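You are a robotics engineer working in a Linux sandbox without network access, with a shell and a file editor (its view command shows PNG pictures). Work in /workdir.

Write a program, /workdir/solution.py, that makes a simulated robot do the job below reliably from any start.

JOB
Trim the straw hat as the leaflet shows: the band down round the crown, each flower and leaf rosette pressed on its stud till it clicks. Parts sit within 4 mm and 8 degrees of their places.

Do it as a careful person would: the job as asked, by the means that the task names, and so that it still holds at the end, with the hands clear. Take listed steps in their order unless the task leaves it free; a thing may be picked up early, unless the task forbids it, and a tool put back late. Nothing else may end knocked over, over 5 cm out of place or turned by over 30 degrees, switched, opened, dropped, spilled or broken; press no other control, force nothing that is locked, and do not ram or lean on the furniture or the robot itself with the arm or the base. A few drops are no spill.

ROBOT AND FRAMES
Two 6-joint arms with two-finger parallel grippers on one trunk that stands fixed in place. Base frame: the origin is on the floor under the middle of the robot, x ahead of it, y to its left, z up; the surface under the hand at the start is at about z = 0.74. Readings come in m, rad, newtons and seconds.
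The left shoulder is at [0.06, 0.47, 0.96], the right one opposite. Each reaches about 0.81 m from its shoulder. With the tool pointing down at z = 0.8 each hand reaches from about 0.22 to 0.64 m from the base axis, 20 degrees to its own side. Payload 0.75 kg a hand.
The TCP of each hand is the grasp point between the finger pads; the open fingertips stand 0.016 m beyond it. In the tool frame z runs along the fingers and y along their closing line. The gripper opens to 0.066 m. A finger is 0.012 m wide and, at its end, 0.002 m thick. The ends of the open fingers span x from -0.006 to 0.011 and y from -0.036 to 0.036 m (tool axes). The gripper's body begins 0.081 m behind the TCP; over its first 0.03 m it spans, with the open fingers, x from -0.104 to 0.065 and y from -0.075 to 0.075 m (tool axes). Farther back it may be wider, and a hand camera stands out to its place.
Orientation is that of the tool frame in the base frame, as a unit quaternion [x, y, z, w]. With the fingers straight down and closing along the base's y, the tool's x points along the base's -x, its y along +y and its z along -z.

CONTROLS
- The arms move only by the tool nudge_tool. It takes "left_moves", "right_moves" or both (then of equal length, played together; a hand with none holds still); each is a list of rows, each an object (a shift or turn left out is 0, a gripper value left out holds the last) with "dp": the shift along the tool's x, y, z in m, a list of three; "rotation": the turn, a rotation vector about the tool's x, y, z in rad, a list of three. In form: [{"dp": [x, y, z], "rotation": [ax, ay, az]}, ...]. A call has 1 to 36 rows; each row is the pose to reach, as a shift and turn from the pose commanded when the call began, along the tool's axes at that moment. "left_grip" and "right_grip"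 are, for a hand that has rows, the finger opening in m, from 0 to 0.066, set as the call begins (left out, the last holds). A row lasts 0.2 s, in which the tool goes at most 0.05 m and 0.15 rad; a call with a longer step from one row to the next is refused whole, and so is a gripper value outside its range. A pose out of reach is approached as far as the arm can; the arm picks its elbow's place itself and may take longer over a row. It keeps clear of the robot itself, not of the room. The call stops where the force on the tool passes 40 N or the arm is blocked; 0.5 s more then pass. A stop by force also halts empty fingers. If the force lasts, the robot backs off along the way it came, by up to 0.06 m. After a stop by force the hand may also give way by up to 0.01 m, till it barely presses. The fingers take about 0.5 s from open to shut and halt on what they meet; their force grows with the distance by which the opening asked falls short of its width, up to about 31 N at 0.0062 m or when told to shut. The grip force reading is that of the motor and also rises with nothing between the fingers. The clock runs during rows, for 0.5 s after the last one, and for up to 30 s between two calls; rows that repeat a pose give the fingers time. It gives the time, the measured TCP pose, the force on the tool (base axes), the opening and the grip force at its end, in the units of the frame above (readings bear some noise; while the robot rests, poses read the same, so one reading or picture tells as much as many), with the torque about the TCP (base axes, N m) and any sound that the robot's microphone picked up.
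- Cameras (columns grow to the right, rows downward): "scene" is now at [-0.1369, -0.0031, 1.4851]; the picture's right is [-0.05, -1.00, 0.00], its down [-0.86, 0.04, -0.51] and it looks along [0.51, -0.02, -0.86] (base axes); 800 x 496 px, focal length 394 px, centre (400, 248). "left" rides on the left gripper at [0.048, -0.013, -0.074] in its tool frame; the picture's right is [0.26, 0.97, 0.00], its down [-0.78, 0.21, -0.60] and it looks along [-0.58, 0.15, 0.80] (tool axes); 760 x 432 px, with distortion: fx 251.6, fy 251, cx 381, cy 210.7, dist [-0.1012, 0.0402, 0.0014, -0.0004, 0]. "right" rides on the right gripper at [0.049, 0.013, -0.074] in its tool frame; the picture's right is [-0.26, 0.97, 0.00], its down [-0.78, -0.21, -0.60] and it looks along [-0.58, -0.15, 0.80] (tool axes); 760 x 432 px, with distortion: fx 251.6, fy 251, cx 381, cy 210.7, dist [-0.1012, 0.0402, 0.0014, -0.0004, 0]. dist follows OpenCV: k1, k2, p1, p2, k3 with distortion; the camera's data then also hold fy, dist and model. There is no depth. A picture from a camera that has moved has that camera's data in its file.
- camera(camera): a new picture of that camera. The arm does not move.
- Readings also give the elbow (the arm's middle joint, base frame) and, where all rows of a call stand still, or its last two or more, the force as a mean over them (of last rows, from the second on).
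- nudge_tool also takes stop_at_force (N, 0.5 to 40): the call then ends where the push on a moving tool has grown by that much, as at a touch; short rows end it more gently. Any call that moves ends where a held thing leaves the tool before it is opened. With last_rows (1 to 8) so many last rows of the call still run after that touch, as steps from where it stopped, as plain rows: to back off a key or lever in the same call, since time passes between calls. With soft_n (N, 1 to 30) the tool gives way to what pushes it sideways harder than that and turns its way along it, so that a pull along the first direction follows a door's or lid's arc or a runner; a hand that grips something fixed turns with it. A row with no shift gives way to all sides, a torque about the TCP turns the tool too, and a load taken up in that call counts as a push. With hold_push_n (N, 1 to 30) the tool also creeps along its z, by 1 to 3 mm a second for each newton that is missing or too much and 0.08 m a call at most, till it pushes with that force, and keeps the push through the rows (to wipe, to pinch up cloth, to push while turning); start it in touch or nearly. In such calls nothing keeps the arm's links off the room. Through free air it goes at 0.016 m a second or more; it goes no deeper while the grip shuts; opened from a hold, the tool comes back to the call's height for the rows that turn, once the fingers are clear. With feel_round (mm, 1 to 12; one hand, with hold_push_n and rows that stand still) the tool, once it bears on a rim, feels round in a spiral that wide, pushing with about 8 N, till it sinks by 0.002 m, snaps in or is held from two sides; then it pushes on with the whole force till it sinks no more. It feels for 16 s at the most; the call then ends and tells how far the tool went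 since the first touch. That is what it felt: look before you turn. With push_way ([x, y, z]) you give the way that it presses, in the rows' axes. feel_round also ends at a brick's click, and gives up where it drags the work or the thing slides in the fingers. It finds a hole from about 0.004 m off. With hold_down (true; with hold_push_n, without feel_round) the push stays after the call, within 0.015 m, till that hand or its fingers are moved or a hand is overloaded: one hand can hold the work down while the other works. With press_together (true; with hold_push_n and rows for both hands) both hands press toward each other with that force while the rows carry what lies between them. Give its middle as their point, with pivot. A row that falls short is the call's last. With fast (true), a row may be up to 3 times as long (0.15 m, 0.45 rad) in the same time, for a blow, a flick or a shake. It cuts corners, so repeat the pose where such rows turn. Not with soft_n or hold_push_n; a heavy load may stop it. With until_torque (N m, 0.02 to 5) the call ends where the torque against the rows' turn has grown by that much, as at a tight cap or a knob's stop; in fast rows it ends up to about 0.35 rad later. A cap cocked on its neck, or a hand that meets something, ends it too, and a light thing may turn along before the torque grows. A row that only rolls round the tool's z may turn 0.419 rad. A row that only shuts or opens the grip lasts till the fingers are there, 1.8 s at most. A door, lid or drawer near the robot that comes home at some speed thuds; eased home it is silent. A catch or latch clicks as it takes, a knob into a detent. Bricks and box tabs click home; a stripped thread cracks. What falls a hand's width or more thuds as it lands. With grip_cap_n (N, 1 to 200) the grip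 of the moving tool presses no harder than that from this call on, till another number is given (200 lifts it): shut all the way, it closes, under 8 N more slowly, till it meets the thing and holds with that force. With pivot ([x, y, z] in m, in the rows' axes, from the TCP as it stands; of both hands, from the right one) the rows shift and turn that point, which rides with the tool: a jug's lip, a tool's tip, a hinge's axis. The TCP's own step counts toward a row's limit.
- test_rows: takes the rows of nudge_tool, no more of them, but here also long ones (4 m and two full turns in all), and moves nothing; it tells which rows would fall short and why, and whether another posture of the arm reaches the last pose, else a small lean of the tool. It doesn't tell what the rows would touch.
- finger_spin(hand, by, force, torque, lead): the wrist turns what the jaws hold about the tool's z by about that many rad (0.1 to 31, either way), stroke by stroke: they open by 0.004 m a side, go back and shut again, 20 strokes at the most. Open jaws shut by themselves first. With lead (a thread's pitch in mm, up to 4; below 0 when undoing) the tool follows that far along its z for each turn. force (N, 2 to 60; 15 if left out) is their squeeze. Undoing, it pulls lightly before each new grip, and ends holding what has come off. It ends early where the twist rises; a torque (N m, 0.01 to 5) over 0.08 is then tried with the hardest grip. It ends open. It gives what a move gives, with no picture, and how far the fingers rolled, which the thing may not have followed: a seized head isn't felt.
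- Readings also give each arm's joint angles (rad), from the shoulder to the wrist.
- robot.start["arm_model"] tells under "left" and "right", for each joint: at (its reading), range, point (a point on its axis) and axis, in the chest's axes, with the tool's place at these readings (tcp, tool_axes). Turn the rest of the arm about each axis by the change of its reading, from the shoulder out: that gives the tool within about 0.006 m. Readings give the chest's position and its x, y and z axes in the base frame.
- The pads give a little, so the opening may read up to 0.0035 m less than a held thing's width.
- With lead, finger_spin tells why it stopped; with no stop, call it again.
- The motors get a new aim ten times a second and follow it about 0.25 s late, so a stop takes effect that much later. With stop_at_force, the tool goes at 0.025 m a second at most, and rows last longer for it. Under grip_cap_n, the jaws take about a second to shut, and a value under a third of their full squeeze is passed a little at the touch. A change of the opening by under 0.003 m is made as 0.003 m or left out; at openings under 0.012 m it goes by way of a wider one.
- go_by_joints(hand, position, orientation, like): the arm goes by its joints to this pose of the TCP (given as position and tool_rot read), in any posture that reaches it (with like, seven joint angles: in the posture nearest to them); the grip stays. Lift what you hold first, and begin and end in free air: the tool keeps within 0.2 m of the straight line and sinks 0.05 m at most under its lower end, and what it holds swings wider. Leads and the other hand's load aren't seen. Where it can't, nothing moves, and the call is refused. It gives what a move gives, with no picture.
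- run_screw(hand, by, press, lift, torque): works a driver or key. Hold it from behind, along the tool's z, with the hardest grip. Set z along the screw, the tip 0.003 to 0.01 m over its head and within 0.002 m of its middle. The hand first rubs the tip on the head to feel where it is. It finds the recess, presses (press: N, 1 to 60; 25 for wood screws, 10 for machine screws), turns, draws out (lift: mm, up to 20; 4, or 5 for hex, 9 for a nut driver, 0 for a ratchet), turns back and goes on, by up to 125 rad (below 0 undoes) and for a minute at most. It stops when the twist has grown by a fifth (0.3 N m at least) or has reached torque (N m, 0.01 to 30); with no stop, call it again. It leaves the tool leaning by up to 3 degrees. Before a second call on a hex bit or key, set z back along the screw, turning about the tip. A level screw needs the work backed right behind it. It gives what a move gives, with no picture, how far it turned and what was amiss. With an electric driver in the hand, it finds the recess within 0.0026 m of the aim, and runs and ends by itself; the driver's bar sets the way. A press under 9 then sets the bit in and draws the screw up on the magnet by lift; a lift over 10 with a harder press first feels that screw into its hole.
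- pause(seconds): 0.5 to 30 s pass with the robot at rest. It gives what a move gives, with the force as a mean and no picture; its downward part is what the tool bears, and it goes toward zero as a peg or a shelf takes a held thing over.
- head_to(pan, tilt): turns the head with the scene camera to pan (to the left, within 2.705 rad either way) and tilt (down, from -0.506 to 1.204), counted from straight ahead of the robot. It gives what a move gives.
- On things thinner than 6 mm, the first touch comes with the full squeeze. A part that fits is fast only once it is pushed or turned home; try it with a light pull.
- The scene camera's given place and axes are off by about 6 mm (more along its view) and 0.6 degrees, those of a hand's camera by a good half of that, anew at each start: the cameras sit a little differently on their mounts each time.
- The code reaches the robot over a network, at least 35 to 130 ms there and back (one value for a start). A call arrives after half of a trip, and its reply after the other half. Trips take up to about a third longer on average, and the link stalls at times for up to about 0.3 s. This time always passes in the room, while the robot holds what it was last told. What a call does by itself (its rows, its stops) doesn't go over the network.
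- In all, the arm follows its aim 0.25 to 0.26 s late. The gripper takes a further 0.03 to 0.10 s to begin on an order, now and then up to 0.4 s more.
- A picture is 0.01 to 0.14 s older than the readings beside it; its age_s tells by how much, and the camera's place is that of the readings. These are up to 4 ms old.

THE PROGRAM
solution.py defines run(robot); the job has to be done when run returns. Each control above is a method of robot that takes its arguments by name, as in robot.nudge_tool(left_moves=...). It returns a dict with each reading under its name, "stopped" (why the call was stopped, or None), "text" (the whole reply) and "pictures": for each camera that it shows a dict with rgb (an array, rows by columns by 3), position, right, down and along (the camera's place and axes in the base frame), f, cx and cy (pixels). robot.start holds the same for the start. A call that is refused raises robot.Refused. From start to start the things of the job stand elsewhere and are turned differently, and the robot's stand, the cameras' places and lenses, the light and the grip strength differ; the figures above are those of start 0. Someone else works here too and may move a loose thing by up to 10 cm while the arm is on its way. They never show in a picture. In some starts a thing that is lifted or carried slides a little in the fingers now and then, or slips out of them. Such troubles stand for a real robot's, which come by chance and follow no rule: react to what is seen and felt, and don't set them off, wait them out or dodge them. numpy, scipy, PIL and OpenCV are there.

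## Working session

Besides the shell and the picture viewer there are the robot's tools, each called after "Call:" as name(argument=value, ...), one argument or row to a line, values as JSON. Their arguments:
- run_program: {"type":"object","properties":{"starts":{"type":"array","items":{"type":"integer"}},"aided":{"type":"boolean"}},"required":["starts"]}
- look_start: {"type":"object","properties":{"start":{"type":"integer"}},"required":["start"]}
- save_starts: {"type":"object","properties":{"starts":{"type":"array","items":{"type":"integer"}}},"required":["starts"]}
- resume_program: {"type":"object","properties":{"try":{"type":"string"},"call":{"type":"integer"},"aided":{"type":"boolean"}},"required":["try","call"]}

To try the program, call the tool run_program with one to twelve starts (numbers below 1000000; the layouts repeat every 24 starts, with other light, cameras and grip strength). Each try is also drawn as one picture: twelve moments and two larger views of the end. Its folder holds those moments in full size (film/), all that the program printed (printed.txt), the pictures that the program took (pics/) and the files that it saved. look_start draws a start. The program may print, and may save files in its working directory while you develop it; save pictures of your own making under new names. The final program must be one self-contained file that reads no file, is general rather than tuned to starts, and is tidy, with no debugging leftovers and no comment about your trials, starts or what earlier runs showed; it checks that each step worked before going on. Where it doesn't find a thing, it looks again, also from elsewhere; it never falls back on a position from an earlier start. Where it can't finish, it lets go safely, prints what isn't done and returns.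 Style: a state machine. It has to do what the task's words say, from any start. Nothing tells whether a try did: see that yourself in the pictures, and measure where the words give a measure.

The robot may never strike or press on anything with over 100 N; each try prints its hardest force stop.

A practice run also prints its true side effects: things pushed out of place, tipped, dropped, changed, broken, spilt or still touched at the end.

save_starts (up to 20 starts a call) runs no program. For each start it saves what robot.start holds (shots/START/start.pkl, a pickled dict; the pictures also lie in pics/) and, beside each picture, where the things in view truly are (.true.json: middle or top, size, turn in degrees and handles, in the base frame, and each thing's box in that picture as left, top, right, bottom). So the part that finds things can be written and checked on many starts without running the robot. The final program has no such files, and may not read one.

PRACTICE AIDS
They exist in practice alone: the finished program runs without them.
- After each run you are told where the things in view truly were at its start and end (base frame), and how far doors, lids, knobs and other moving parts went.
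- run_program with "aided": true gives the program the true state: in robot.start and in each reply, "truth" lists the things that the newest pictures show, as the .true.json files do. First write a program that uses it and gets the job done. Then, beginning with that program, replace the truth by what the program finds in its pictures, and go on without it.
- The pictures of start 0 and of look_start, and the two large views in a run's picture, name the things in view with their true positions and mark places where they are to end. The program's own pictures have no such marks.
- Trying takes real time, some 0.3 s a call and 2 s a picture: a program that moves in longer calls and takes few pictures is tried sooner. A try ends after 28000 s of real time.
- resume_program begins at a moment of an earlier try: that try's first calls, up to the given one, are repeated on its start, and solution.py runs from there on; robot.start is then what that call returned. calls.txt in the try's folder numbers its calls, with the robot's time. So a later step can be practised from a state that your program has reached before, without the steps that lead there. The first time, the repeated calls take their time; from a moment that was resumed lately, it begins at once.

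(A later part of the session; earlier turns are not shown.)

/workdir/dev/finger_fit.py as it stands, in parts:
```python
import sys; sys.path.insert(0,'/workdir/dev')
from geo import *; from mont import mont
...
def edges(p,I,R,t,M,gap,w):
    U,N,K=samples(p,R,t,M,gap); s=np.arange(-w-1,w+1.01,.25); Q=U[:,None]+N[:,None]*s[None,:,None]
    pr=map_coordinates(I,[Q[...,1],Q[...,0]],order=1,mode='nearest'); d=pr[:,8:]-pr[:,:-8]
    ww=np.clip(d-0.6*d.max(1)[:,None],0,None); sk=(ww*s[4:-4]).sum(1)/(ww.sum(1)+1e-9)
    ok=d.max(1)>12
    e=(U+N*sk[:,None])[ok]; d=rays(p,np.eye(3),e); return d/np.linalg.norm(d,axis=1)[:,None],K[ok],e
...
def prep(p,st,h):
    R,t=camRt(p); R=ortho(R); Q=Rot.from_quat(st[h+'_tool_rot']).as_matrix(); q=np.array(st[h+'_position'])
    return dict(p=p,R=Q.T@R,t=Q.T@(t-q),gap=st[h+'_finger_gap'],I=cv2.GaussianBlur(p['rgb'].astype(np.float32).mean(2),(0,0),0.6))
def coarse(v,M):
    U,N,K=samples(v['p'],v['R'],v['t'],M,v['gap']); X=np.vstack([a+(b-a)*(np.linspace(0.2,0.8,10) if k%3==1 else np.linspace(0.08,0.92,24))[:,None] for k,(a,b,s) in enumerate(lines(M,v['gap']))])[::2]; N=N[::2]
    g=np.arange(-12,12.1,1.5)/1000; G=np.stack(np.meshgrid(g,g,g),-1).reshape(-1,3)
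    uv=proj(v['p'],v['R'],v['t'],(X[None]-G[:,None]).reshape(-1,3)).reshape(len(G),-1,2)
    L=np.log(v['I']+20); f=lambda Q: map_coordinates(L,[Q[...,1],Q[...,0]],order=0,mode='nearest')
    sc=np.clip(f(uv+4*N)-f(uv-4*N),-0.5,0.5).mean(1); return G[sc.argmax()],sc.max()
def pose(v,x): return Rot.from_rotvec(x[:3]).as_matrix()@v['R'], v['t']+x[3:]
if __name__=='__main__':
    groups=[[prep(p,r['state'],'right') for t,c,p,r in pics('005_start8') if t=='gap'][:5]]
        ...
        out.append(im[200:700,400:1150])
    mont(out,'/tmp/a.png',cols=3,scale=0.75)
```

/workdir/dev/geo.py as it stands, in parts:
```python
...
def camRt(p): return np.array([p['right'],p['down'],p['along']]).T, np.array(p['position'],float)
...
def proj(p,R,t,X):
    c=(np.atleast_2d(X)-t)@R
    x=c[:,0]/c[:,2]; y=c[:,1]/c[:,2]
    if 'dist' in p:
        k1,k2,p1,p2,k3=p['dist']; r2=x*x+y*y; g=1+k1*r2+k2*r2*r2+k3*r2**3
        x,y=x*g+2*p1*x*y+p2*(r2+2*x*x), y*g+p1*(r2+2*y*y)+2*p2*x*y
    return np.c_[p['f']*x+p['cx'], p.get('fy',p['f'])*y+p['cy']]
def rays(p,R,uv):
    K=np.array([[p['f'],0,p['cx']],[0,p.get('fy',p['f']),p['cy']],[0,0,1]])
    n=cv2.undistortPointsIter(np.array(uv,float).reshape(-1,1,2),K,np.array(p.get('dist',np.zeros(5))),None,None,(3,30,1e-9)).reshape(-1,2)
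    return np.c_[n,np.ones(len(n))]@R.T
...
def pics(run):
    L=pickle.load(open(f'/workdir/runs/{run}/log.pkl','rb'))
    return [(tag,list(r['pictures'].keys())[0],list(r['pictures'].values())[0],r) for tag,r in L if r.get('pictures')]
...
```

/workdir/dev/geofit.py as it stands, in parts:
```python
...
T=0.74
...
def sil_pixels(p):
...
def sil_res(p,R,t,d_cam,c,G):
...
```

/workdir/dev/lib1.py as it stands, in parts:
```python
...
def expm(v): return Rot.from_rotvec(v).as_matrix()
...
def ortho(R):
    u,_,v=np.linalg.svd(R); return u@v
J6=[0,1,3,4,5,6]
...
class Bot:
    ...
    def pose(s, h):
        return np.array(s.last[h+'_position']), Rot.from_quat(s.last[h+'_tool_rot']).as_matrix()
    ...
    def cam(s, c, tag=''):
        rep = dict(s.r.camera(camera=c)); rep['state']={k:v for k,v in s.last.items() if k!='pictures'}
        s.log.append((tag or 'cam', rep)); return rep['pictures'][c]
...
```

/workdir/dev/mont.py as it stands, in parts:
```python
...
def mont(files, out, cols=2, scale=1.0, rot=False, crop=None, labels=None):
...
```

Call:
run_program(
  starts=[8,13,17],
  aided=true,
)

```text
start 8: the program ran to its end; ended at 126 s after 148 calls; force stops 0; side effects: none; picture: runs/006_start8/film.png
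truly, at the start (base frame, m): straw hat middle [0.415, -0.028, 0.778], turned -94.0 degrees; blue hat band middle [0.332, 0.304, 0.756], turned -74.0 degrees; leaf rosette middle [0.297, -0.388, 0.752], turned -118.0 degrees; blue anemone middle [0.388, -0.429, 0.751], turned -165.0 degrees; pink hat rose middle [0.49, 0.271, 0.756], turned -113.0 degrees; white blossom middle [0.607, -0.301, 0.751], turned -121.0 degrees; red hat rose middle [0.314, -0.249, 0.758], turned 70.0 degrees; white blossom middle [0.468, -0.274, 0.751], turned -28.0 degrees; pink hat rose middle [0.374, -0.327, 0.756], turned 38.0 degrees; blue anemone middle [0.648, 0.23, 0.751], turned -128.0 degrees; leaf rosette middle [0.5, -0.376, 0.752], turned 106.0 degrees
truly, at the end (base frame, m): straw hat middle [0.415, -0.028, 0.778], turned -94.0 degrees; blue hat band middle [0.332, 0.304, 0.756], turned -74.0 degrees; leaf rosette middle [0.297, -0.388, 0.752], turned -118.0 degrees; blue anemone middle [0.388, -0.429, 0.751], turned -165.0 degrees; pink hat rose middle [0.49, 0.271, 0.756], turned -113.0 degrees; white blossom middle [0.607, -0.301, 0.751], turned -121.0 degrees; red hat rose middle [0.314, -0.249, 0.758], turned 70.0 degrees; white blossom middle [0.468, -0.274, 0.751], turned -28.0 degrees; pink hat rose middle [0.374, -0.327, 0.756], turned 38.0 degrees; blue anemone middle [0.648, 0.23, 0.751], turned -128.0 degrees; leaf rosette middle [0.5, -0.376, 0.752], turned 106.0 degrees
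 1.1 0.2] None F [2.1, -3.4, -1.0] gap 0.0659 0.0 []
t=92.8 l cmd [0.2932 0.0863 0.8373] lag [ -2.7   2.1 -12.9] [1.3 0.9 0.4] None F [0.7, -3.0, -1.5] gap 0.0659 0.1 []
t=94.3 l cmd [0.3297 0.0658 0.8379] lag [-4.2  4.8 -6. ] [ 0.8  0.4 -0.1] None F [-1.4, 3.9, 0.0] gap 0.0659 0.1 []
t=96.2 l cmd [0.3335 0.0773 0.8624] lag [ -3.8   3.8 -13.6] [ 1.9  1.5 -0.3] None F [2.4, -3.2, -1.6] gap 0.0659 0.1 []
t=97.3 l cmd [0.3286 0.1041 0.8871] lag [  0.2   2.3 -12.7] [1.2 0.8 0. ] None F [2.3, -2.4, -2.5] gap 0.0659 0.0 []
t=98.9 l cmd [0.337  0.1148 0.8438] lag [-4.   5.2 -5.4] [0.5 0.5 0.1] None F [-2.0, 2.7, 0.5] gap 0.0659 0.0 []
t=100.3 l cmd [0.3435 0.1318 0.8563] lag [ -5.1   5.3 -14.2] [ 1.5  0.6 -0.1] None F [-0.8, 1.3, -0.5] gap 0.0659 0.1 []
t=101.9 l cmd [0.351  0.1523 0.887 ] lag [ -3.7   0.6 -12.1] [ 1.2  1.3 -0.7] None F [3.0, -2.2, -1.2] gap 0.0659 0.0 []
t=103.2 l cmd [0.3739 0.1255 0.875 ] lag [-3.9  2.7 -5.3] [ 0.7  0.6 -0.1] None F [-1.7, 2.3, -0.2] gap 0.0659 0.0 []
t=105.1 l cmd [0.3837 0.1418 0.8798] lag [-3.1  3.4 -6.4] [0.6 0.7 0.2] None F [-2.1, 2.3, -0.2] gap 0.0659 0.0 []
t=106.2 l cmd [0.3972 0.1444 0.8519] lag [-4.2  3.4 -6.2] [1.2 0.8 0.3] None F [-2.4, 2.5, 0.3] gap 0.0659 0.2 []
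t=107.2 l cmd [0.4109 0.1455 0.8356] lag [-3.9  3.3 -7.2] [0.5 0.5 0.1] None F [-3.0, 2.8, 0.9] gap 0.0659 0.1 []
t=108.8 l cmd [0.4264 0.1772 0.8636] lag [ -4.4   2.2 -15.8] [1.3 1.5 0.2] None F [2.9, -3.4, -1.2] gap 0.0659 0.0 []
t=110.8 l cmd [0.4443 0.1878 0.8647] lag [ -3.9   1.4 -16.2] [ 1.2  1.7 -0.2] None F [4.8, -2.6, -1.4] gap 0.0659 0.1 []
t=112.2 l cmd [0.4474 0.1208 0.8696] lag [-5.9  2.6 -8.2] [ 0.4  0.8 -0.1] None F [-3.1, 2.3, 0.5] gap 0.0659 0.1 []
t=113.3 l cmd [0.4569 0.1105 0.8601] lag [-3.7  6.1 -8.1] [0.6 1.  0.5] None F [-4.0, 2.6, 0.7] gap 0.0659 0.1 []
t=114.7 l cmd [0.4795 0.1368 0.8821] lag [ -3.2   4.4 -14.5] [1.  1.6 0.5] None F [-1.9, 1.9, -0.8] gap 0.0659 0.0 []
t=116.5 l cmd [0.4661 0.0771 0.8883] lag [-4.   2.6 -9.8] [1.  0.5 0.2] None F [-4.7, 3.6, -0.1] gap 0.0659 0.0 []
t=118.5 l cmd [0.5162 0.144  0.8389] lag [-3.6 -0.3 -7.9] [0.5 0.7 0. ] None F [-6.3, 3.7, 0.5] gap 0.0659 0.1 []
t=120.3 l cmd [0.531  0.1377 0.8491] lag [ -5.6   3.7 -23.4] [1.6 2.4 0.3] None F [5.7, -4.8, -1.4] gap 0.0659 0.0 []
t=123.1 l cmd [0.415 0.3   0.92 ] lag [-1.1 -2.1 -9.9] [ 0.8  1.1 -0.5] None F [3.1, -1.3, -0.9] gap 0.0659 0.0 []
t=125.7 l cmd [0.35 0.45 1.  ] lag [ 1.  -0.9 -6.6] [ 0.2  0.8 -0.2] None F [3.4, 0.6, -0.1] gap 0.0659 0.1 []

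start 13: the program ran to its end; ended at 115 s after 144 calls; force stops 0; side effects: none; picture: runs/006_start13/film.png
truly, at the start (base frame, m): straw hat middle [0.413, -0.038, 0.778], turned -90.0 degrees; blue hat band middle [0.358, 0.24, 0.756], turned 98.0 degrees; leaf rosette middle [0.478, -0.279, 0.752], turned 69.0 degrees; blue anemone middle [0.514, -0.493, 0.751], turned 60.0 degrees; pink hat rose middle [0.672, 0.239, 0.756], turned 133.0 degrees; white blossom middle [0.296, -0.47, 0.751], turned 33.0 degrees; red hat rose middle [0.364, -0.28, 0.758], turned 21.0 degrees; white blossom middle [0.281, -0.272, 0.751], turned 52.0 degrees; pink hat rose middle [0.541, -0.394, 0.756], turned -137.0 degrees; blue anemone middle [0.565, 0.172, 0.751], turned -161.0 degrees; leaf rosette middle [0.256, -0.349, 0.752], turned 161.0 degrees
truly, at the end (base frame, m): straw hat middle [0.413, -0.038, 0.778], turned -90.0 degrees; blue hat band middle [0.358, 0.24, 0.756], turned 98.0 degrees; leaf rosette middle [0.478, -0.279, 0.752], turned 69.0 degrees; blue anemone middle [0.514, -0.493, 0.751], turned 60.0 degrees; pink hat rose middle [0.672, 0.239, 0.756], turned 133.0 degrees; white blossom middle [0.296, -0.47, 0.751], turned 33.0 degrees; red hat rose middle [0.364, -0.28, 0.758], turned 21.0 degrees; white blossom middle [0.281, -0.272, 0.751], turned 52.0 degrees; pink hat rose middle [0.541, -0.394, 0.756], turned -137.0 degrees; blue anemone middle [0.565, 0.172, 0.751], turned -161.0 degrees; leaf rosette middle [0.256, -0.349, 0.752], turned 161.0 degrees
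6.4 -20.7] [2.  1.  0.1] None F [0.5, -0.2, -2.4] gap 0.066 0.0 []
t=83.2 l cmd [0.3137 0.0552 0.8472] lag [-1.2  4.  -5.4] [ 0.5  0.6 -0.2] None F [-1.3, 4.0, -0.4] gap 0.066 0.1 []
t=85.1 l cmd [0.3105 0.0748 0.8814] lag [ -2.1   2.7 -13.4] [1.8 1.  0.4] None F [0.8, -3.3, -1.5] gap 0.066 0.0 []
t=86.3 l cmd [0.3367 0.0606 0.8774] lag [-4.9  4.  -7.9] [ 0.7  0.4 -0. ] None F [-2.2, 3.3, -0.3] gap 0.066 0.1 []
t=87.9 l cmd [0.3191 0.1056 0.8752] lag [-3.3  3.1 -6.5] [ 0.7  0.5 -0.4] None F [-2.3, 3.4, -0.6] gap 0.066 0.0 []
t=89.8 l cmd [0.3402 0.0952 0.8285] lag [-1.9  1.5 -4.5] [ 1.   0.3 -0.3] None F [0.6, -1.1, 0.7] gap 0.066 0.0 []
t=90.8 l cmd [0.368  0.0626 0.853 ] lag [-3.2  5.  -7.5] [0.6 0.7 0.4] None F [-2.9, 2.3, 0.3] gap 0.066 0.0 []
t=91.8 l cmd [0.361  0.1085 0.86  ] lag [ -2.9   1.9 -14.7] [ 1.4  1.5 -0.4] None F [3.0, -2.5, -1.4] gap 0.066 0.1 []
t=92.8 l cmd [0.3814 0.08   0.8474] lag [-5.4  5.3 -7.1] [ 1.4  0.6 -0.4] None F [-2.8, 2.1, 0.4] gap 0.066 0.1 []
t=94.4 l cmd [0.3781 0.1514 0.8807] lag [ -5.6   4.4 -11.8] [ 0.7  0.9 -0.2] None F [-0.4, 1.0, -1.3] gap 0.066 0.1 []
t=95.9 l cmd [0.3962 0.1246 0.8565] lag [-3.9  5.2 -6.2] [0.8 1.1 0.5] None F [-2.2, 2.9, -0.4] gap 0.066 0.1 []
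t=97.4 l cmd [0.4078 0.1802 0.8806] lag [ -5.4   5.5 -17. ] [ 1.7  1.4 -0.4] None F [-0.8, 1.0, -2.8] gap 0.066 0.1 []
t=98.8 l cmd [0.4195 0.0797 0.8614] lag [-3.   3.7 -8.7] [1.1 0.4 0.1] None F [-4.5, 3.8, -0.3] gap 0.066 0.0 []
t=100.4 l cmd [0.4328 0.1077 0.8874] lag [ -3.4   1.  -17.1] [ 1.9  1.6 -0.5] None F [3.4, -3.2, -1.0] gap 0.066 0.0 []
t=102.0 l cmd [0.4371 0.0728 0.8255] lag [-4.8  2.5 -9. ] [0.8 0.7 0.1] None F [-2.7, 3.5, 0.8] gap 0.066 0.1 []
t=103.2 l cmd [0.464  0.1308 0.8848] lag [ -0.7   0.9 -19.4] [ 1.2  1.4 -0.1] None F [4.3, -3.4, -0.9] gap 0.066 0.1 []
t=104.6 l cmd [0.459  0.0795 0.882 ] lag [-4.4  2.3 -8.1] [ 0.8  1.2 -0.1] None F [-2.9, 2.6, 0.1] gap 0.066 0.1 []
t=105.9 l cmd [0.4938 0.1284 0.847 ] lag [-1.8  1.1 -3.8] [0.2 0.7 0.2] None F [0.6, -1.1, 2.3] gap 0.066 0.0 []
t=107.5 l cmd [0.4765 0.07   0.8561] lag [-1.7  5.1 -9.3] [ 0.8  0.8 -0.1] None F [-7.0, 4.3, -0.5] gap 0.066 0.2 []
t=109.3 l cmd [0.5354 0.1368 0.8674] lag [ -2.3   4.  -10.9] [0.7 1.  0. ] None F [-5.1, 3.1, -0.6] gap 0.066 0.1 []
t=112.1 l cmd [0.413 0.3   0.92 ] lag [ -0.1  -0.4 -10.7] [ 0.4  1.2 -0.3] None F [3.9, -1.9, -0.4] gap 0.066 0.0 []
t=114.8 l cmd [0.35 0.45 1.  ] lag [ 1.3 -1.2 -6.4] [ 0.2  1.  -0.2] None F [3.3, -1.1, -0.3] gap 0.066 0.0 []

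start 17: the program ran to its end; ended at 108 s after 142 calls; force stops 0; side effects: none; picture: runs/006_start17/film.png
truly, at the start (base frame, m): straw hat middle [0.485, -0.041, 0.778], turned -91.0 degrees; blue hat band middle [0.469, 0.355, 0.756], turned -86.0 degrees; leaf rosette middle [0.307, -0.27, 0.752], turned -110.0 degrees; blue anemone middle [0.355, -0.449, 0.751], turned 153.0 degrees; pink hat rose middle [0.612, 0.283, 0.756], turned -2.0 degrees; white blossom middle [0.59, -0.282, 0.751], turned 97.0 degrees; red hat rose middle [0.346, -0.342, 0.758], turned 5.0 degrees; white blossom middle [0.492, -0.318, 0.751], turned -174.0 degrees; pink hat rose middle [0.411, -0.272, 0.756], turned 123.0 degrees; blue anemone middle [0.575, 0.17, 0.751], turned -106.0 degrees; leaf rosette middle [0.453, -0.476, 0.752], turned -65.0 degrees
truly, at the end (base frame, m): straw hat middle [0.485, -0.041, 0.778], turned -91.0 degrees; blue hat band middle [0.469, 0.355, 0.756], turned -86.0 degrees; leaf rosette middle [0.307, -0.27, 0.752], turned -110.0 degrees; blue anemone middle [0.355, -0.449, 0.751], turned 153.0 degrees; pink hat rose middle [0.612, 0.283, 0.756], turned -2.0 degrees; white blossom middle [0.59, -0.282, 0.751], turned 97.0 degrees; red hat rose middle [0.346, -0.342, 0.758], turned 5.0 degrees; white blossom middle [0.492, -0.318, 0.751], turned -174.0 degrees; pink hat rose middle [0.411, -0.272, 0.756], turned 123.0 degrees; blue anemone middle [0.575, 0.17, 0.751], turned -106.0 degrees; leaf rosette middle [0.453, -0.476, 0.752], turned -65.0 degrees
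014  0.8641] lag [-1.   2.1 -5.4] [0.8 0.6 0.4] None F [-0.2, 0.1, 0.9] gap 0.066 0.0 []
t=78.8 l cmd [0.3689 0.0376 0.8694] lag [-1.6  4.3 -8.8] [0.7 0.5 0.1] None F [-2.3, 3.5, 0.1] gap 0.066 0.1 []
t=80.2 l cmd [0.3412 0.074  0.8354] lag [-2.8  3.  -5.9] [ 0.5  0.3 -0.1] None F [-1.0, 3.4, 0.7] gap 0.066 0.1 []
t=81.8 l cmd [0.3367 0.0982 0.8433] lag [ -1.1   5.1 -14.2] [1.6 1.1 0.3] None F [1.8, -3.1, -2.7] gap 0.066 0.0 []
t=83.2 l cmd [0.4026 0.0497 0.8618] lag [-3.   4.8 -8.3] [0.9 0.4 0.2] None F [-3.8, 4.0, 0.7] gap 0.066 0.2 []
t=84.7 l cmd [0.3516 0.1315 0.8452] lag [ -0.7   4.1 -14. ] [1.2 1.4 0.2] None F [2.3, -3.3, -1.3] gap 0.066 0.1 []
t=86.3 l cmd [0.3933 0.0992 0.86  ] lag [ -3.9   3.6 -16.2] [2.  1.2 0.2] None F [3.3, -3.8, -1.5] gap 0.066 0.0 []
t=87.5 l cmd [0.3964 0.1213 0.8681] lag [ -1.9   3.2 -15.5] [1.3 1.6 0.2] None F [2.0, -2.8, -1.5] gap 0.066 0.1 []
t=88.5 l cmd [0.425  0.0932 0.8372] lag [-4.7  6.  -8.5] [1.4 1.  0.2] None F [-2.3, 1.8, 0.3] gap 0.066 0.0 []
t=90.3 l cmd [0.427  0.1223 0.8328] lag [-4.1  3.9 -7.1] [0.7 0.6 0.3] None F [-3.4, 1.7, -0.6] gap 0.066 0.1 []
t=91.5 l cmd [0.455  0.0708 0.8518] lag [-2.9  4.3 -9. ] [ 0.5  1.  -0.2] None F [-4.6, 3.9, -0.1] gap 0.066 0.1 []
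t=93.0 l cmd [0.4477 0.1611 0.8513] lag [ -2.3   3.1 -16.4] [ 1.3  1.8 -0.3] None F [4.0, -2.6, -2.1] gap 0.066 0.0 []
t=94.6 l cmd [0.4687 0.1161 0.839 ] lag [-4.7  2.7 -8.5] [ 0.6  0.9 -0.1] None F [-3.2, 2.7, 1.3] gap 0.066 0.1 []
t=96.4 l cmd [0.4822 0.0785 0.8417] lag [-5.   4.2 -9.3] [1.  0.9 0.1] None F [-4.0, 2.8, 0.7] gap 0.066 0.1 []
t=97.7 l cmd [0.4914 0.0747 0.8378] lag [-3.6  4.  -8.8] [0.7 1.1 0.4] None F [-4.0, 4.5, -0.4] gap 0.066 0.0 []
t=98.8 l cmd [0.5021 0.0847 0.8827] lag [-2.8  2.6 -9.7] [0.4 1.  0. ] None F [-5.2, 4.8, 0.7] gap 0.066 0.1 []
t=99.9 l cmd [0.5225 0.1315 0.8718] lag [-3.1  2.6 -8.1] [0.7 1.1 0.2] None F [-4.7, 4.8, -1.4] gap 0.066 0.1 []
t=101.1 l cmd [0.5243 0.089  0.8823] lag [ -6.    3.  -15.3] [ 1.7  1.6 -0.1] None F [-3.9, 2.0, -1.7] gap 0.066 0.1 []
t=102.3 l cmd [0.5602 0.1512 0.8887] lag [ -2.    4.4 -21.1] [1.5 1.4 0.5] None F [0.8, 0.1, -1.3] gap 0.066 0.1 []
t=103.5 l cmd [0.5542 0.1015 0.8571] lag [ -4.    0.6 -11.8] [ 0.8  1.4 -0.5] None F [-2.2, 2.5, -0.3] gap 0.066 0.0 []
t=105.8 l cmd [0.485 0.3   0.92 ] lag [ -0.9   0.5 -15. ] [ 0.3  1.3 -0.2] None F [4.7, -2.2, -1.3] gap 0.066 0.0 []
t=108.3 l cmd [0.35 0.45 1.  ] lag [ 0.9 -2.  -7.1] [ 0.2  0.9 -0.6] None F [2.9, -1.1, 0.7] gap 0.066 0.0 []
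```

```bash
cd /workdir; ls runs; head -30 runs/006_start8/printed.txt
```

```text
003_start4
004_start4
005_start8
006_start13
006_start17
006_start8
t=3.6 l cmd [0.35 0.45 1.  ] lag [-1.4  1.  -0.4] [-1.   0.2 -0. ] None F [1.6, -0.3, 1.0] gap 0.0659 0.2 []
t=5.1 r cmd [ 0.35 -0.45  1.  ] lag [ 0.5 -0.9 -1.5] [ 0.1  0.3 -0.1] None F [2.8, -0.2, 0.9] gap 0.0659 0.0 []
t=6.1 r cmd [ 0.36 -0.4   0.98] lag [-2.1 -1.6 -2.9] [-0.2  0.6  0. ] None F [-1.4, -0.3, -0.3] gap 0.0659 0.0 []
t=7.3 r cmd [ 0.36 -0.4   0.98] lag [-1.9 -1.4 -3.9] [-0.2  0.8  0. ] None F [-2.2, -0.6, -0.5] gap 0.0659 0.1 []
t=11.2 r cmd [0.3072 0.0223 0.8806] lag [-4.1 -3.1 -6.2] [-1.   0.4  0.1] None F [-2.7, -6.0, 0.1] gap 0.0659 0.1 []
t=12.4 r cmd [0.3094 0.0114 0.8688] lag [ -2.7  -4.2 -19.2] [-2.2  1.2 -0.1] None F [2.4, 5.9, -2.2] gap 0.0659 0.0 []
t=14.2 r cmd [0.2967 0.0057 0.8484] lag [-1.8 -3.9 -7.8] [-0.9  0.6  0.2] None F [-2.5, -5.9, 0.6] gap 0.0659 0.1 []
t=15.5 r cmd [ 0.2895 -0.0028  0.8266] lag [ -2.6  -5.6 -18. ] [-2.2  0.7 -0. ] None F [3.1, 5.2, -1.4] gap 0.0659 0.1 []
t=16.7 r cmd [ 0.2976 -0.014   0.8295] lag [ -2.7  -6.7 -19.4] [-1.6  1.3 -0.5] None F [0.9, 2.4, -1.4] gap 0.0659 0.1 []
t=18.3 r cmd [ 0.304  -0.0236  0.8558] lag [ -5.7  -5.7 -22.7] [-2.5  1.1 -0.1] None F [0.1, 0.5, -3.3] gap 0.0659 0.1 []
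t=19.5 r cmd [ 0.3039 -0.0324  0.8665] lag [-4.5 -2.8 -8. ] [-0.9  0.4  0.4] None F [-2.3, -3.7, -0.5] gap 0.0659 0.1 []
t=20.9 r cmd [ 0.3    -0.0417  0.8654] lag [ -2.2  -3.6 -16.9] [-2.  1.  0.] None F [3.2, 4.4, -0.2] gap 0.0659 0.1 []
t=21.9 r cmd [ 0.2929 -0.0525  0.8492] lag [ -1.3  -4.7 -16.3] [-1.9  1.1  0.5] None F [2.6, 4.2, -1.3] gap 0.0659 0.2 []
t=23.1 r cmd [ 0.2968 -0.0617  0.8404] lag [-1.1 -4.7 -8.2] [-0.8  0.9 -0.1] None F [-2.2, -4.2, -0.4] gap 0.0659 0.1 []
t=24.8 r cmd [ 0.3108 -0.0669  0.8383] lag [ -3.4  -3.3 -15.3] [-2.   1.2 -0. ] None F [1.9, 3.4, -1.0] gap 0.0659 0.0 []
t=26.0 r cmd [ 0.312  -0.076   0.8454] lag [ -1.4  -4.2 -14. ] [-1.4  1.3 -0.1] None F [1.3, 3.4, -1.6] gap 0.0659 0.2 []
t=27.6 r cmd [ 0.2871 -0.1005  0.867 ] lag [-1.3 -3.7 -5.4] [-0.7  0.4  0.1] None F [-2.4, -3.6, -0.2] gap 0.0659 0.1 []
t=29.2 r cmd [ 0.3145 -0.096   0.8879] lag [ -2.6  -3.1 -14.9] [-1.8  1.2 -0.2] None F [2.5, 2.8, -1.3] gap 0.0659 0.0 []
t=30.8 r cmd [ 0.2907 -0.1273  0.8671] lag [-3.4 -3.  -6.6] [-0.8  0.4  0.2] None F [-1.8, -2.2, -0.3] gap 0.0659 0.1 []
t=32.0 r cmd [ 0.2861 -0.149   0.8822] lag [-3.  -2.3 -9.1] [-1.5  0.9  0.4] None F [2.2, 1.9, -0.1] gap 0.0659 0.1 []
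t=33.6 r cmd [ 0.3348 -0.1162  0.8287] lag [-1.3 -5.4 -4.1] [-0.6  1.  -0.5] None F [-0.2, -0.4, 1.0] gap 0.0659 0.1 []
t=35.2 r cmd [ 0.3444 -0.1192  0.8638] lag [ -4.7  -5.8 -15. ] [-1.8  1.3  0.3] None F [0.5, 0.1, -2.1] gap 0.0659 0.0 []
t=36.8 r cmd [ 0.3235 -0.1679  0.8332] lag [-0.3 -1.  -3.5] [-0.1 -0.3  0.3] None F [0.4, 1.1, 1.3] gap 0.0659 0.0 []
t=38.2 r cmd [ 0.3585 -0.1315  0.8678] lag [-3.5 -6.4 -7.8] [-0.8  0.8  0. ] None F [-2.5, -2.9, 0.3] gap 0.0659 0.2 []
t=40.0 r cmd [ 0.3438 -0.1873  0.8894] lag [ -2.3  -1.4 -10.3] [-1.   0.8  0.1] None F [2.2, 2.2, -0.3] gap 0.0659 0.1 []
t=41.7 r cmd [ 0.3672 -0.1627  0.8601] lag [-2.8 -4.7 -5.6] [-0.3  0.8 -0.1] None F [-2.5, -1.9, 0.2] gap 0.0659 0.2 []
t=42.9 r cmd [ 0.3761 -0.1733  0.8538] lag [-3.5 -3.1 -6.5] [-0.6  0.6  0. ] None F [-3.5, -1.8, 0.2] gap 0.0659 0.1 []
t=44.5 r cmd [ 0.3881 -0.1736  0.8687] lag [ -1.4  -1.7 -12.5] [-1.7  1.4  0.2] None F [3.0, 2.9, -1.6] gap 0.0659 0.1 []
t=46.1 r cmd [ 0.3966 -0.2057  0.8627] lag [ -2.5  -0.3 -10.4] [-1.   1.2 -0.2] None F [1.9, 1.3, -0.5] gap 0.0659 0.0 []
t=47.6 r cmd [ 0.4123 -0.1396  0.8641] lag [-6.2 -5.3 -6.9] [-1.1  1.   0.3] None F [-2.3, -1.1, 1.2] gap 0.0659 0.0 []
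```

```bash
cd /workdir; cat > dev/hatfit.py <<'EOF'
import sys; sys.path.insert(0,'/workdir/dev')
from geofit import *
import finger_fit as ff
from lib1 import expm, logm, Kin, J6
MF=np.array([-1.273,8.418,-0.168,15.26,-15.56,3.75,11.78,8.587,2.29])/1000
def handeye(p,st,h):
    v=ff.prep(p,st,h); x=np.zeros(6); x[3:],sc=ff.coarse(v,MF)
    for w in (6,3,2):
        e=ff.edges(v['p'],v['I'],*ff.pose(v,x),MF,v['gap'],w)
        x=least_squares(lambda x: np.r_[ff.res(v['p'],*ff.pose(v,x),MF,v['gap'],e[0],e[1]),x[:3]/0.004*0.3,x[3:]/0.005*0.3],x,loss='cauchy',f_scale=0.5,x_scale='jac').x
    return ff.pose(v,x),(v['R'],v['t'])
def patch(p,R,t,c,z,half,res):
    n=int(round(half/res)); g=np.arange(-n,n+1)*res
    X,Y=np.meshgrid(g,g); P=np.c_[X.ravel()+c[0],Y.ravel()+c[1],np.full(X.size,z)]
    uv=proj(p,R,t,P); uv[((P-t)@R)[:,2]<0.02]=-9
    uv=uv.astype(np.float32).reshape(2*n+1,2*n+1,2)
    return cv2.remap(p['rgb'].astype(np.float32),uv[...,0],uv[...,1],cv2.INTER_CUBIC).clip(0,255)
def stud(p,R,t,c,z,search=0.008,rd=0.007):
    res=0.0004; im=patch(p,R,t,c,z,search+0.011,res); n=im.shape[0]; m=int(round(search/res)); o=n//2-m
    L=np.log(cv2.GaussianBlur(im,(0,0),1.0)+8)
    F=np.dstack([L[...,1]-L[...,2],L[...,0]-L[...,1],L[...,1]])
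    ok=(im[...,0]>50)&(F[...,0]>0.5*np.median(F[...,0])-0.5)
    ok=cv2.erode(ok.astype(np.uint8),np.ones((7,7)))>0
    if ok.mean()<0.4: return None
    D=np.vstack([(F[5:]-F[:-5])[ok[5:]&ok[:-5]],(F[:,5:]-F[:,:-5])[ok[:,5:]&ok[:,:-5]]])
    w=np.ones(len(D))
    for i in range(4):
        C=(D*w[:,None]).T@D/w.sum()+np.eye(3)*2e-5; W=np.linalg.cholesky(np.linalg.inv(C)); w=(np.sum((D@W)**2,1)<9)*1.0
    F=(F@W).astype(np.float32); S=np.zeros((2*m+1,2*m+1)); V=np.zeros_like(S)
    away=np.array(c[:2])-t[:2]; lean=np.linalg.norm(away)/(t[2]-z); away/=np.linalg.norm(away)
    okf=ok.astype(np.float32)
    for a in np.arange(32)*np.pi/16:
        u=np.array([np.cos(a),np.sin(a)])
        if lean>0.4 and u@away>0.85: continue
        g=lambda A,r: cv2.warpAffine(A,np.array([[1,0,o+u[0]*r/res],[0,1,o+u[1]*r/res]]),S.shape,flags=cv2.INTER_LINEAR|cv2.WARP_INVERSE_MAP)
        v=g(okf,rd); S+=v*np.log1p(np.sum((g(F,rd+0.0007)-g(F,rd-0.0007))**2,2)/3); V+=1
    S/=V; S=cv2.GaussianBlur(S,(0,0),0.7)
    j,i=np.unravel_index(S.argmax(),S.shape)
    if min(i,j)==0 or max(i,j)==2*m: return None
    sub=lambda a,b,c: 0.5*(a-c)/(a-2*b+c)
    d=np.array([i+sub(*S[j,i-1:i+2]),j+sub(*S[j-1:j+2,i])])-m
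    return np.array(c[:2])+d*res, S.max()-np.median(S), im, d
def visible(t,X):
    u=np.linspace(0,1,30)[:,None]; z=X[2]+(T+0.076-X[2])*u; Q=X+(t-X)*(z-X[2])/(t[2]-X[2]); return Q
if __name__=='__main__':
    G0=np.array([0.085,0.08,0.071,0.076,0.005,0.149]); out=[]; ALL=[]
    for run in ['006_start8','006_start13','006_start17']:
        L=pickle.load(open(f'/workdir/runs/{run}/log.pkl','rb')); hat=[t for t in L[0][1]['truth'] if t['name']=='straw hat'][0]
        c=np.array(hat['centre'][:2]); yaw=np.radians(hat['yaw']-90)
        for tag,r in L:
            if tag=='fing':
                h=list(r['pictures'])[0]; (Rc,tc),(Rg,tg)=handeye(r['pictures'][h],r['state'],h)
            if tag=='hat':
                p=r['pictures'][h]; R,t=camRt(p); R=ortho(R); Q=R@Rg.T; q=t-Q@tg; R=Q@Rc; t=q+Q@tc
                uv=sil_pixels(p); d=rays(p,np.eye(3),uv)
                f=lambda x: np.r_[sil_res(p,expm(x[:3])@R,t+x[3:],d,c,G0),x[:3]/0.05,x[3:]/0.01]
                x=np.zeros(6)
                for fs in (5,2,0.5): x=least_squares(f,x,loss='cauchy',f_scale=fs,x_scale='jac').x
                R1=expm(x[:3])@R; t1=t+x[3:]; S=[]
                for k in range(-4,5):
                    a=yaw+k*np.pi/6; X=np.r_[c+0.12*np.array([np.cos(a),np.sin(a)]),T+0.006]
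                    if np.linalg.norm(visible(t1,X)[:,:2]-c,axis=1).min()<0.095 or np.linalg.norm(X-t1)>0.25: continue
                    s=stud(p,R1,t1,X,X[2],0.012)
                    if s is None: continue
                    if len(ALL)%5==0:
                        im=cv2.resize(s[2].astype(np.uint8),None,fx=1.5,fy=1.5); cv2.circle(im,tuple(((s[3]+s[2].shape[0]/2)*1.5*16-8).astype(int)),int(0.0085/0.0004*1.5*16),(0,0,255) if s[1]>0.6 else (255,0,0),1,cv2.LINE_AA,4); out.append((im,'%.2f'%s[1]))
                    if s[1]>0.6: S.append((k,proj(p,R1,t1,np.r_[s[0],X[2]])[0],s[1]))
                ALL.append(dict(run=run,h=h,p={k:v for k,v in p.items() if k!='rgb'},R=R,t=t,x=x,d=d,S=S,c=c,yaw=yaw,Q=Q,q=q,Rc=Rc,tc=tc,st=r['state'],start={k:v for k,v in L[0][1].items() if k!='pictures'}))
    pickle.dump(ALL,open('/tmp/all.pkl','wb'))
    mont([o[0] for o in out[:90]],'/tmp/a.png',cols=10,labels=[o[1] for o in out]); print(len(out))
EOF
time python3 dev/hatfit.py
```

```text
122
real	0m27.495s
user	0m28.107s
sys	0m0.229s
```

View /tmp/a.png

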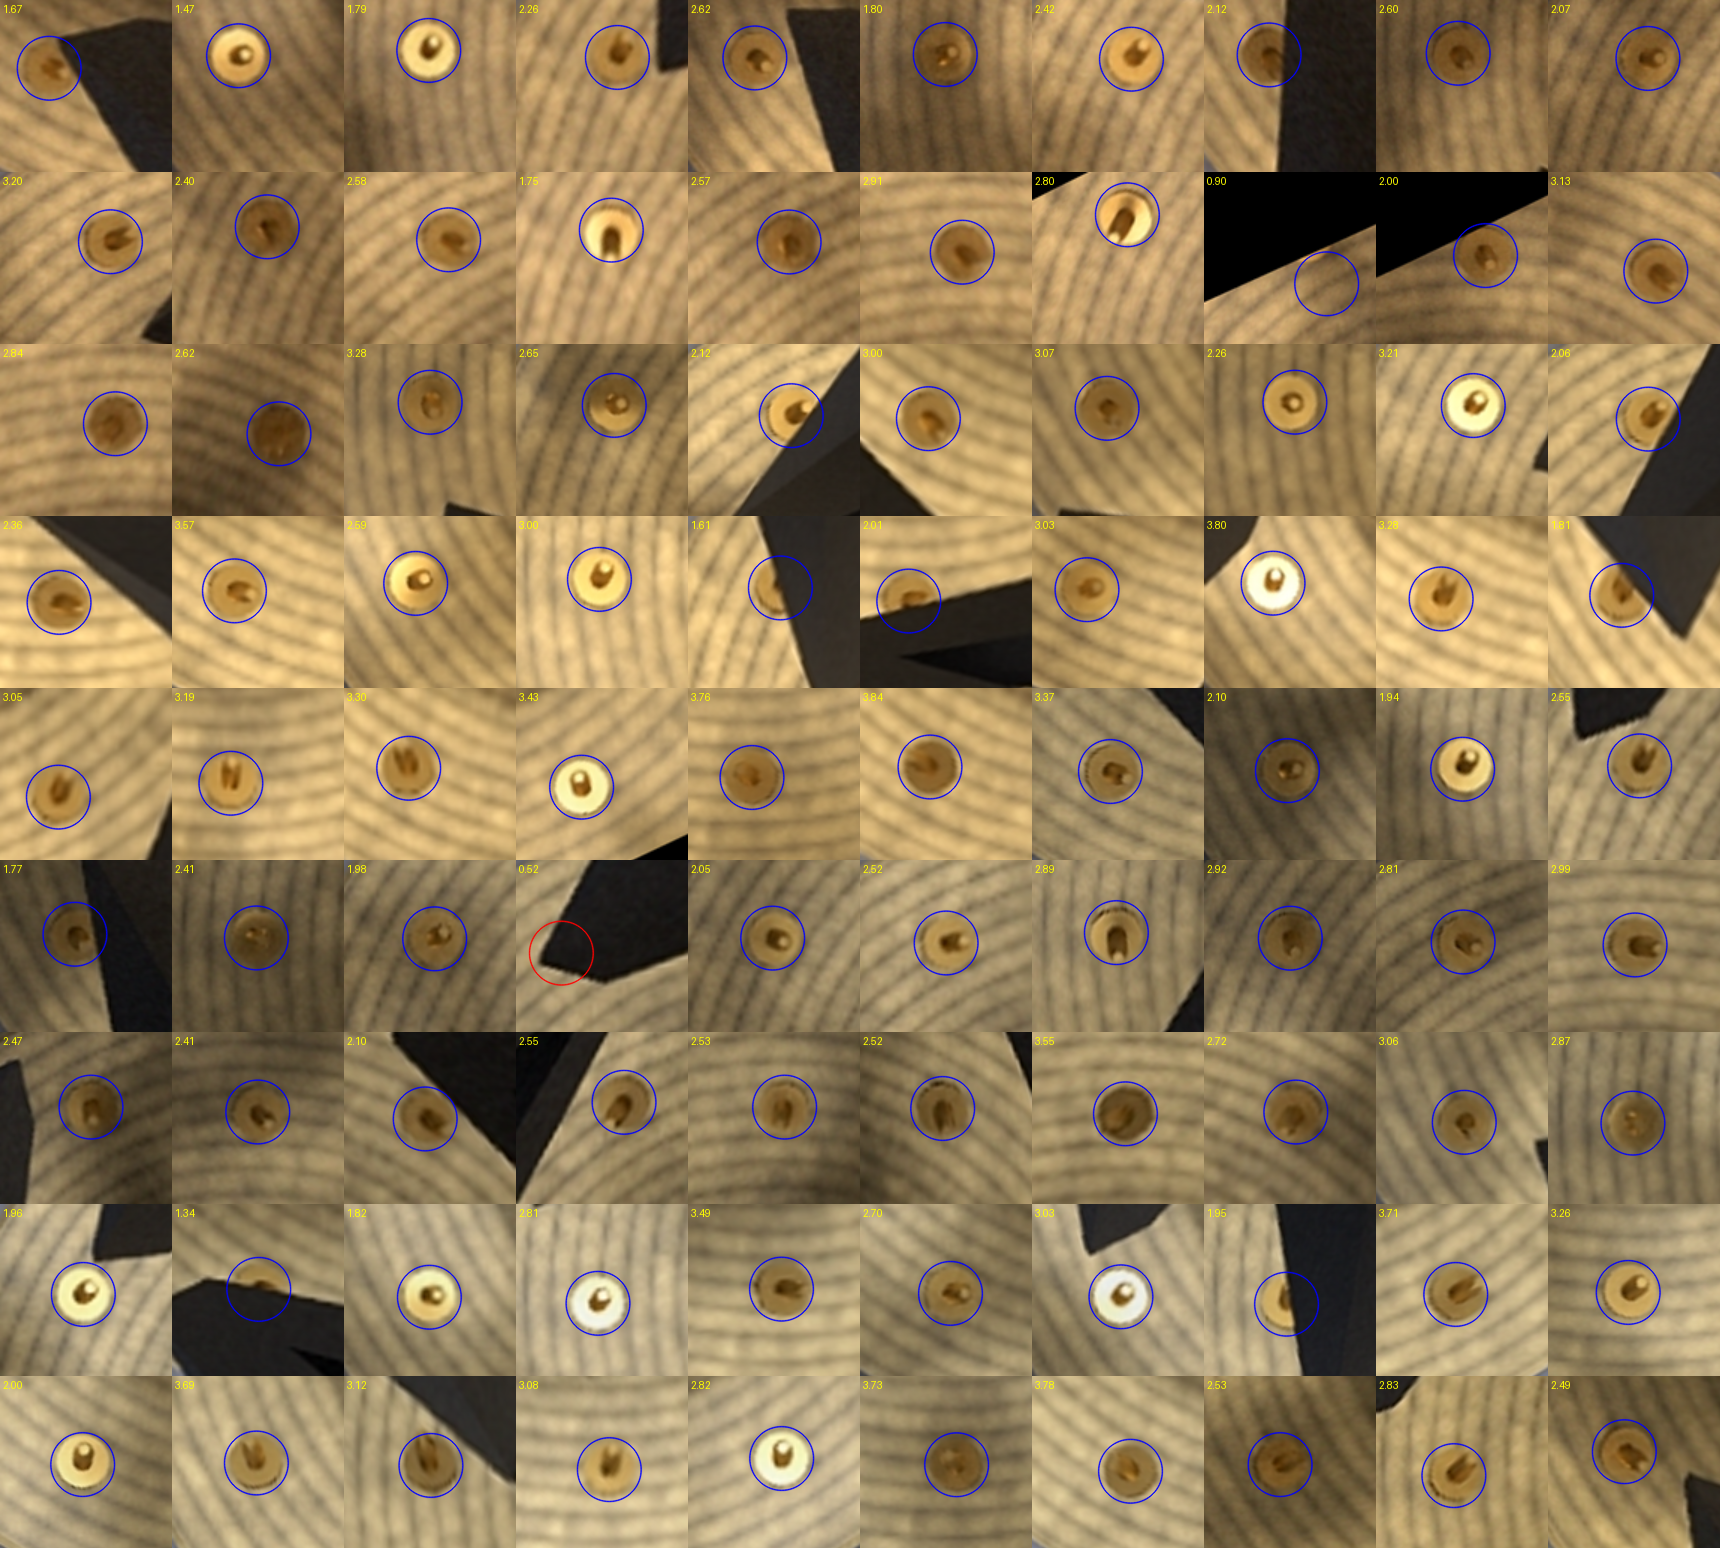

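```bash
cd /workdir; cat > dev/geo2.py <<'EOF'
import sys; sys.path.insert(0,'/workdir/dev')
import geofit
from hatfit import *
ALL=pickle.load(open('/tmp/all.pkl','rb'))
def prof(G):
    rb,rc,zc,rt,tb,rl,zl,zu,ru=G[:9]
    return np.array([[rl,0.0],[0.15,zl],[0.15,zu],[ru,tb]]+[[rb+(rc-rb)*u,tb+(zc-tb)*u] for u in np.linspace(0,1,12)]+[[rt,0.076]])
geofit.profile=prof
G0=np.array([0.085,0.08,0.071,0.076,0.005,0.149,0.0012,0.004,0.149, 0.12,0.006,np.pi/6]); SG=np.r_[[0.002]*4,0.001,0.0005,0.0005,0.001,0.0005,0.002,0.001,0.01]
def Fi(v,G,x):
    R=expm(x[:3])@v['R']; t=v['t']+x[3:]
    r=[sil_res(v['p'],R,t,v['d'][::2],v['c'],G)]
    for k,uv,s in v['S']:
        if s<1.5: continue
        a=v['yaw']+k*G[11]; r.append(2*(proj(v['p'],R,t,np.r_[v['c']+G[9]*np.array([np.cos(a),np.sin(a)]),T+G[10]])[0]-uv))
    return np.concatenate(r+[x[:3]/0.3,x[3:]/0.1])
X=np.array([v['x'] for v in ALL]); G=G0.copy(); n=len(G)
for it in range(12):
    Hs=np.diag(0.3**2/SG**2); bs=(G-G0)*0.3**2/SG**2; keep=[]
    for v,x in zip(ALL,X):
        z=np.r_[G,x]; r=Fi(v,G,x); J=np.array([(Fi(v,(z+1e-6*e)[:n],(z+1e-6*e)[n:])-r)/1e-6 for e in np.eye(n+6)]).T
        w=1/(1+(r/(0.5))**2); m=len(v['d'][::2]); 
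        if it<3: w[m:]=1
        H=J.T@(J*w[:,None]); b=J.T@(w*r); Hi=np.linalg.inv(H[n:,n:])
        Hs+=H[:n,:n]-H[:n,n:]@Hi@H[n:,:n]; bs+=b[:n]-H[:n,n:]@Hi@b[n:]; keep.append((Hi,H[n:,:n],b[n:])); v['cov']=Hi*0.25**2; v['rs']=r[m:-6]/2; v['re']=r[:m]
    dG=-np.linalg.solve(Hs,bs)*(it>2); G+=dG
    for x,(Hi,B,b) in zip(X,keep): x-=Hi@(b+B@dG)
    print(it,(G[:11]*1000).round(2),np.degrees(G[11]),np.median(np.abs(np.concatenate([v['re'] for v in ALL]))),np.percentile(np.abs(np.concatenate([v['rs'] for v in ALL])),[50,90,99]))
for v,x in zip(ALL,X): v['x']=x
pickle.dump(ALL,open('/tmp/all2.pkl','wb'))
for v in ALL[:68:3]: print(v['h'],np.degrees(v['x'][:3]).round(2),(v['x'][3:]*1000).round(1),np.degrees(np.sqrt(np.diag(v['cov'])[:3])).round(2),(np.sqrt(np.diag(v['cov'])[3:])*1000).round(2),len(v['S']))
EOF
time python3 dev/geo2.py
```

```text
0 [ 85.   80.   71.   76.    5.  149.    1.2   4.  149.  120.    6. ] 29.999999999999996 0.2084897470870139 [ 1.9262  7.5874 13.3125]
1 [ 85.   80.   71.   76.    5.  149.    1.2   4.  149.  120.    6. ] 29.999999999999996 0.32167865677298113 [0.4174 1.418  2.3711]
2 [ 85.   80.   71.   76.    5.  149.    1.2   4.  149.  120.    6. ] 29.999999999999996 0.305654150785322 [0.3172 1.0091 1.5882]
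3 [ 91.09  83.07  70.55  76.     4.99 148.35   1.88   2.26 146.85 120.08   4.36] 29.966350409854236 0.3128117889382947 [0.3005 0.9359 1.5131]
4 [ 91.4   83.37  70.56  76.64   3.26 149.26   0.92   1.35 148.43 120.12   3.44] 29.976145341572753 0.12187171850037698 [0.1229 0.4123 0.9646]
5 [ 92.55  83.09  71.75  77.93   3.36 148.21   2.08   2.01 148.58 120.11   4.39] 29.952455387875055 0.08889930779248609 [0.1082 0.3747 1.0093]
6 [ 93.21  83.01  71.96  78.13   3.72 148.02   2.02   2.15 148.16 120.11   4.44] 29.951758008698125 0.08108222099782189 [0.0934 0.3789 1.0423]
7 [ 93.67  82.99  71.99  78.12   3.75 148.05   2.1    2.02 148.12 120.11   4.41] 29.953849512730677 0.08255394643625621 [0.0899 0.3821 1.0548]
8 [ 93.97  82.96  72.05  78.16   3.77 147.92   2.03   2.15 148.11 120.11   4.44] 29.953053254348717 0.07967911138464091 [0.0902 0.3871 1.0538]
9 [ 94.16  82.95  72.07  78.16   3.75 148.93   2.14   2.03 148.13 120.11   4.44] 29.953137100532842 0.08096869437495886 [0.0902 0.3928 1.097 ]
10 [ 94.28  82.94  72.07  78.14   3.85 148.84   1.99   2.06 147.99 120.11   4.32] 29.964087447330943 0.08404316379828683 [0.0894 0.396  1.0956]
11 [ 94.37  82.94  72.05  78.12   3.84 148.79   1.98   1.96 147.99 120.11   4.27] 29.965874961799152 0.07897004955370122 [0.0879 0.3822 1.097 ]
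right [ 0.12 -3.59 -4.73] [-5.2 12.6 -1.5] [0.07 0.05 0.04] [0.2  0.29 0.21] 4
right [-0.16 -2.86 -3.66] [-5.3 12.1 -1.1] [0.03 0.05 0.03] [0.13 0.12 0.13] 5
right [-0.43 -3.98 -4.09] [-5.1 12.4 -3.1] [0.04 0.05 0.03] [0.17 0.19 0.15] 5
right [-0.44 -3.79 -3.66] [-5.8 12.4 -3.4] [0.04 0.06 0.03] [0.17 0.14 0.15] 5
right [-0.14 -3.97 -3.6 ] [-6.8 12.6 -3.2] [0.06 0.07 0.05] [0.2  0.24 0.29] 2
right [ 0.33 -2.25 -3.22] [-6.8 11.8 -1.2] [0.06 0.06 0.05] [0.2  0.23 0.35] 2
right [-0.77 -2.32 -3.03] [-6.8 11.3 -2.1] [0.04 0.04 0.04] [0.13 0.14 0.16] 4
right [ 0.43 -3.01 -3.17] [-7.4 11.3 -1.4] [0.05 0.05 0.03] [0.17 0.15 0.18] 4
right [-0.91 -1.25 -3.21] [-8.7  8.5 -0.9] [0.05 0.05 0.05] [0.24 0.11 0.27] 2
right [-2.02 -3.3  -3.73] [-8.9  8.4 -0.1] [0.08 0.04 0.04] [0.19 0.14 0.35] 2
right [-2.06 -3.4  -3.82] [-8.5  7.5  1.5] [0.07 0.04 0.05] [0.21 0.14 0.39] 2
right [-1.47 -1.66 -3.66] [-8.8  8.5 -0.1] [0.04 0.05 0.04] [0.17 0.09 0.16] 1
left [ 2.34  1.97 -3.6 ] [ 6.2 10.1  1.3] [0.06 0.04 0.03] [0.13 0.18 0.13] 3
left [ 2.48  1.81 -3.56] [6.8 9.7 0.9] [0.06 0.06 0.03] [0.2  0.24 0.17] 4
left [ 2.75  2.17 -2.94] [8.4 9.9 3.1] [0.06 0.06 0.03] [0.18 0.23 0.15] 4
left [ 2.91  1.51 -3.03] [10.2  9.6  0.3] [0.05 0.05 0.04] [0.17 0.2  0.15] 5
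left [ 2.81  1.65 -3.31] [10.   8.6 -0. ] [0.04 0.04 0.03] [0.12 0.12 0.13] 3
left [ 3.05  1.46 -3.12] [10.9  8.  -0.7] [0.04 0.04 0.03] [0.15 0.11 0.14] 4
left [ 1.5   2.82 -3.73] [12.   5.6  1.7] [0.06 0.05 0.05] [0.22 0.12 0.32] 2
left [ 2.44  2.77 -2.76] [11.   6.7  3.2] [0.12 0.06 0.07] [0.31 0.32 0.59] 2
left [ 2.05  3.31 -2.79] [11.9  3.5  1.5] [0.06 0.04 0.04] [0.22 0.11 0.31] 3
left [ 1.08  2.77 -3.88] [10.5  3.7  1.1] [0.06 0.05 0.04] [0.22 0.14 0.26] 3
left [ 0.84  3.17 -3.68] [9.9 2.9 0.1] [0.05 0.05 0.06] [0.21 0.13 0.32] 2
real	0m15.191s
user	0m15.254s
sys	0m0.066s
```

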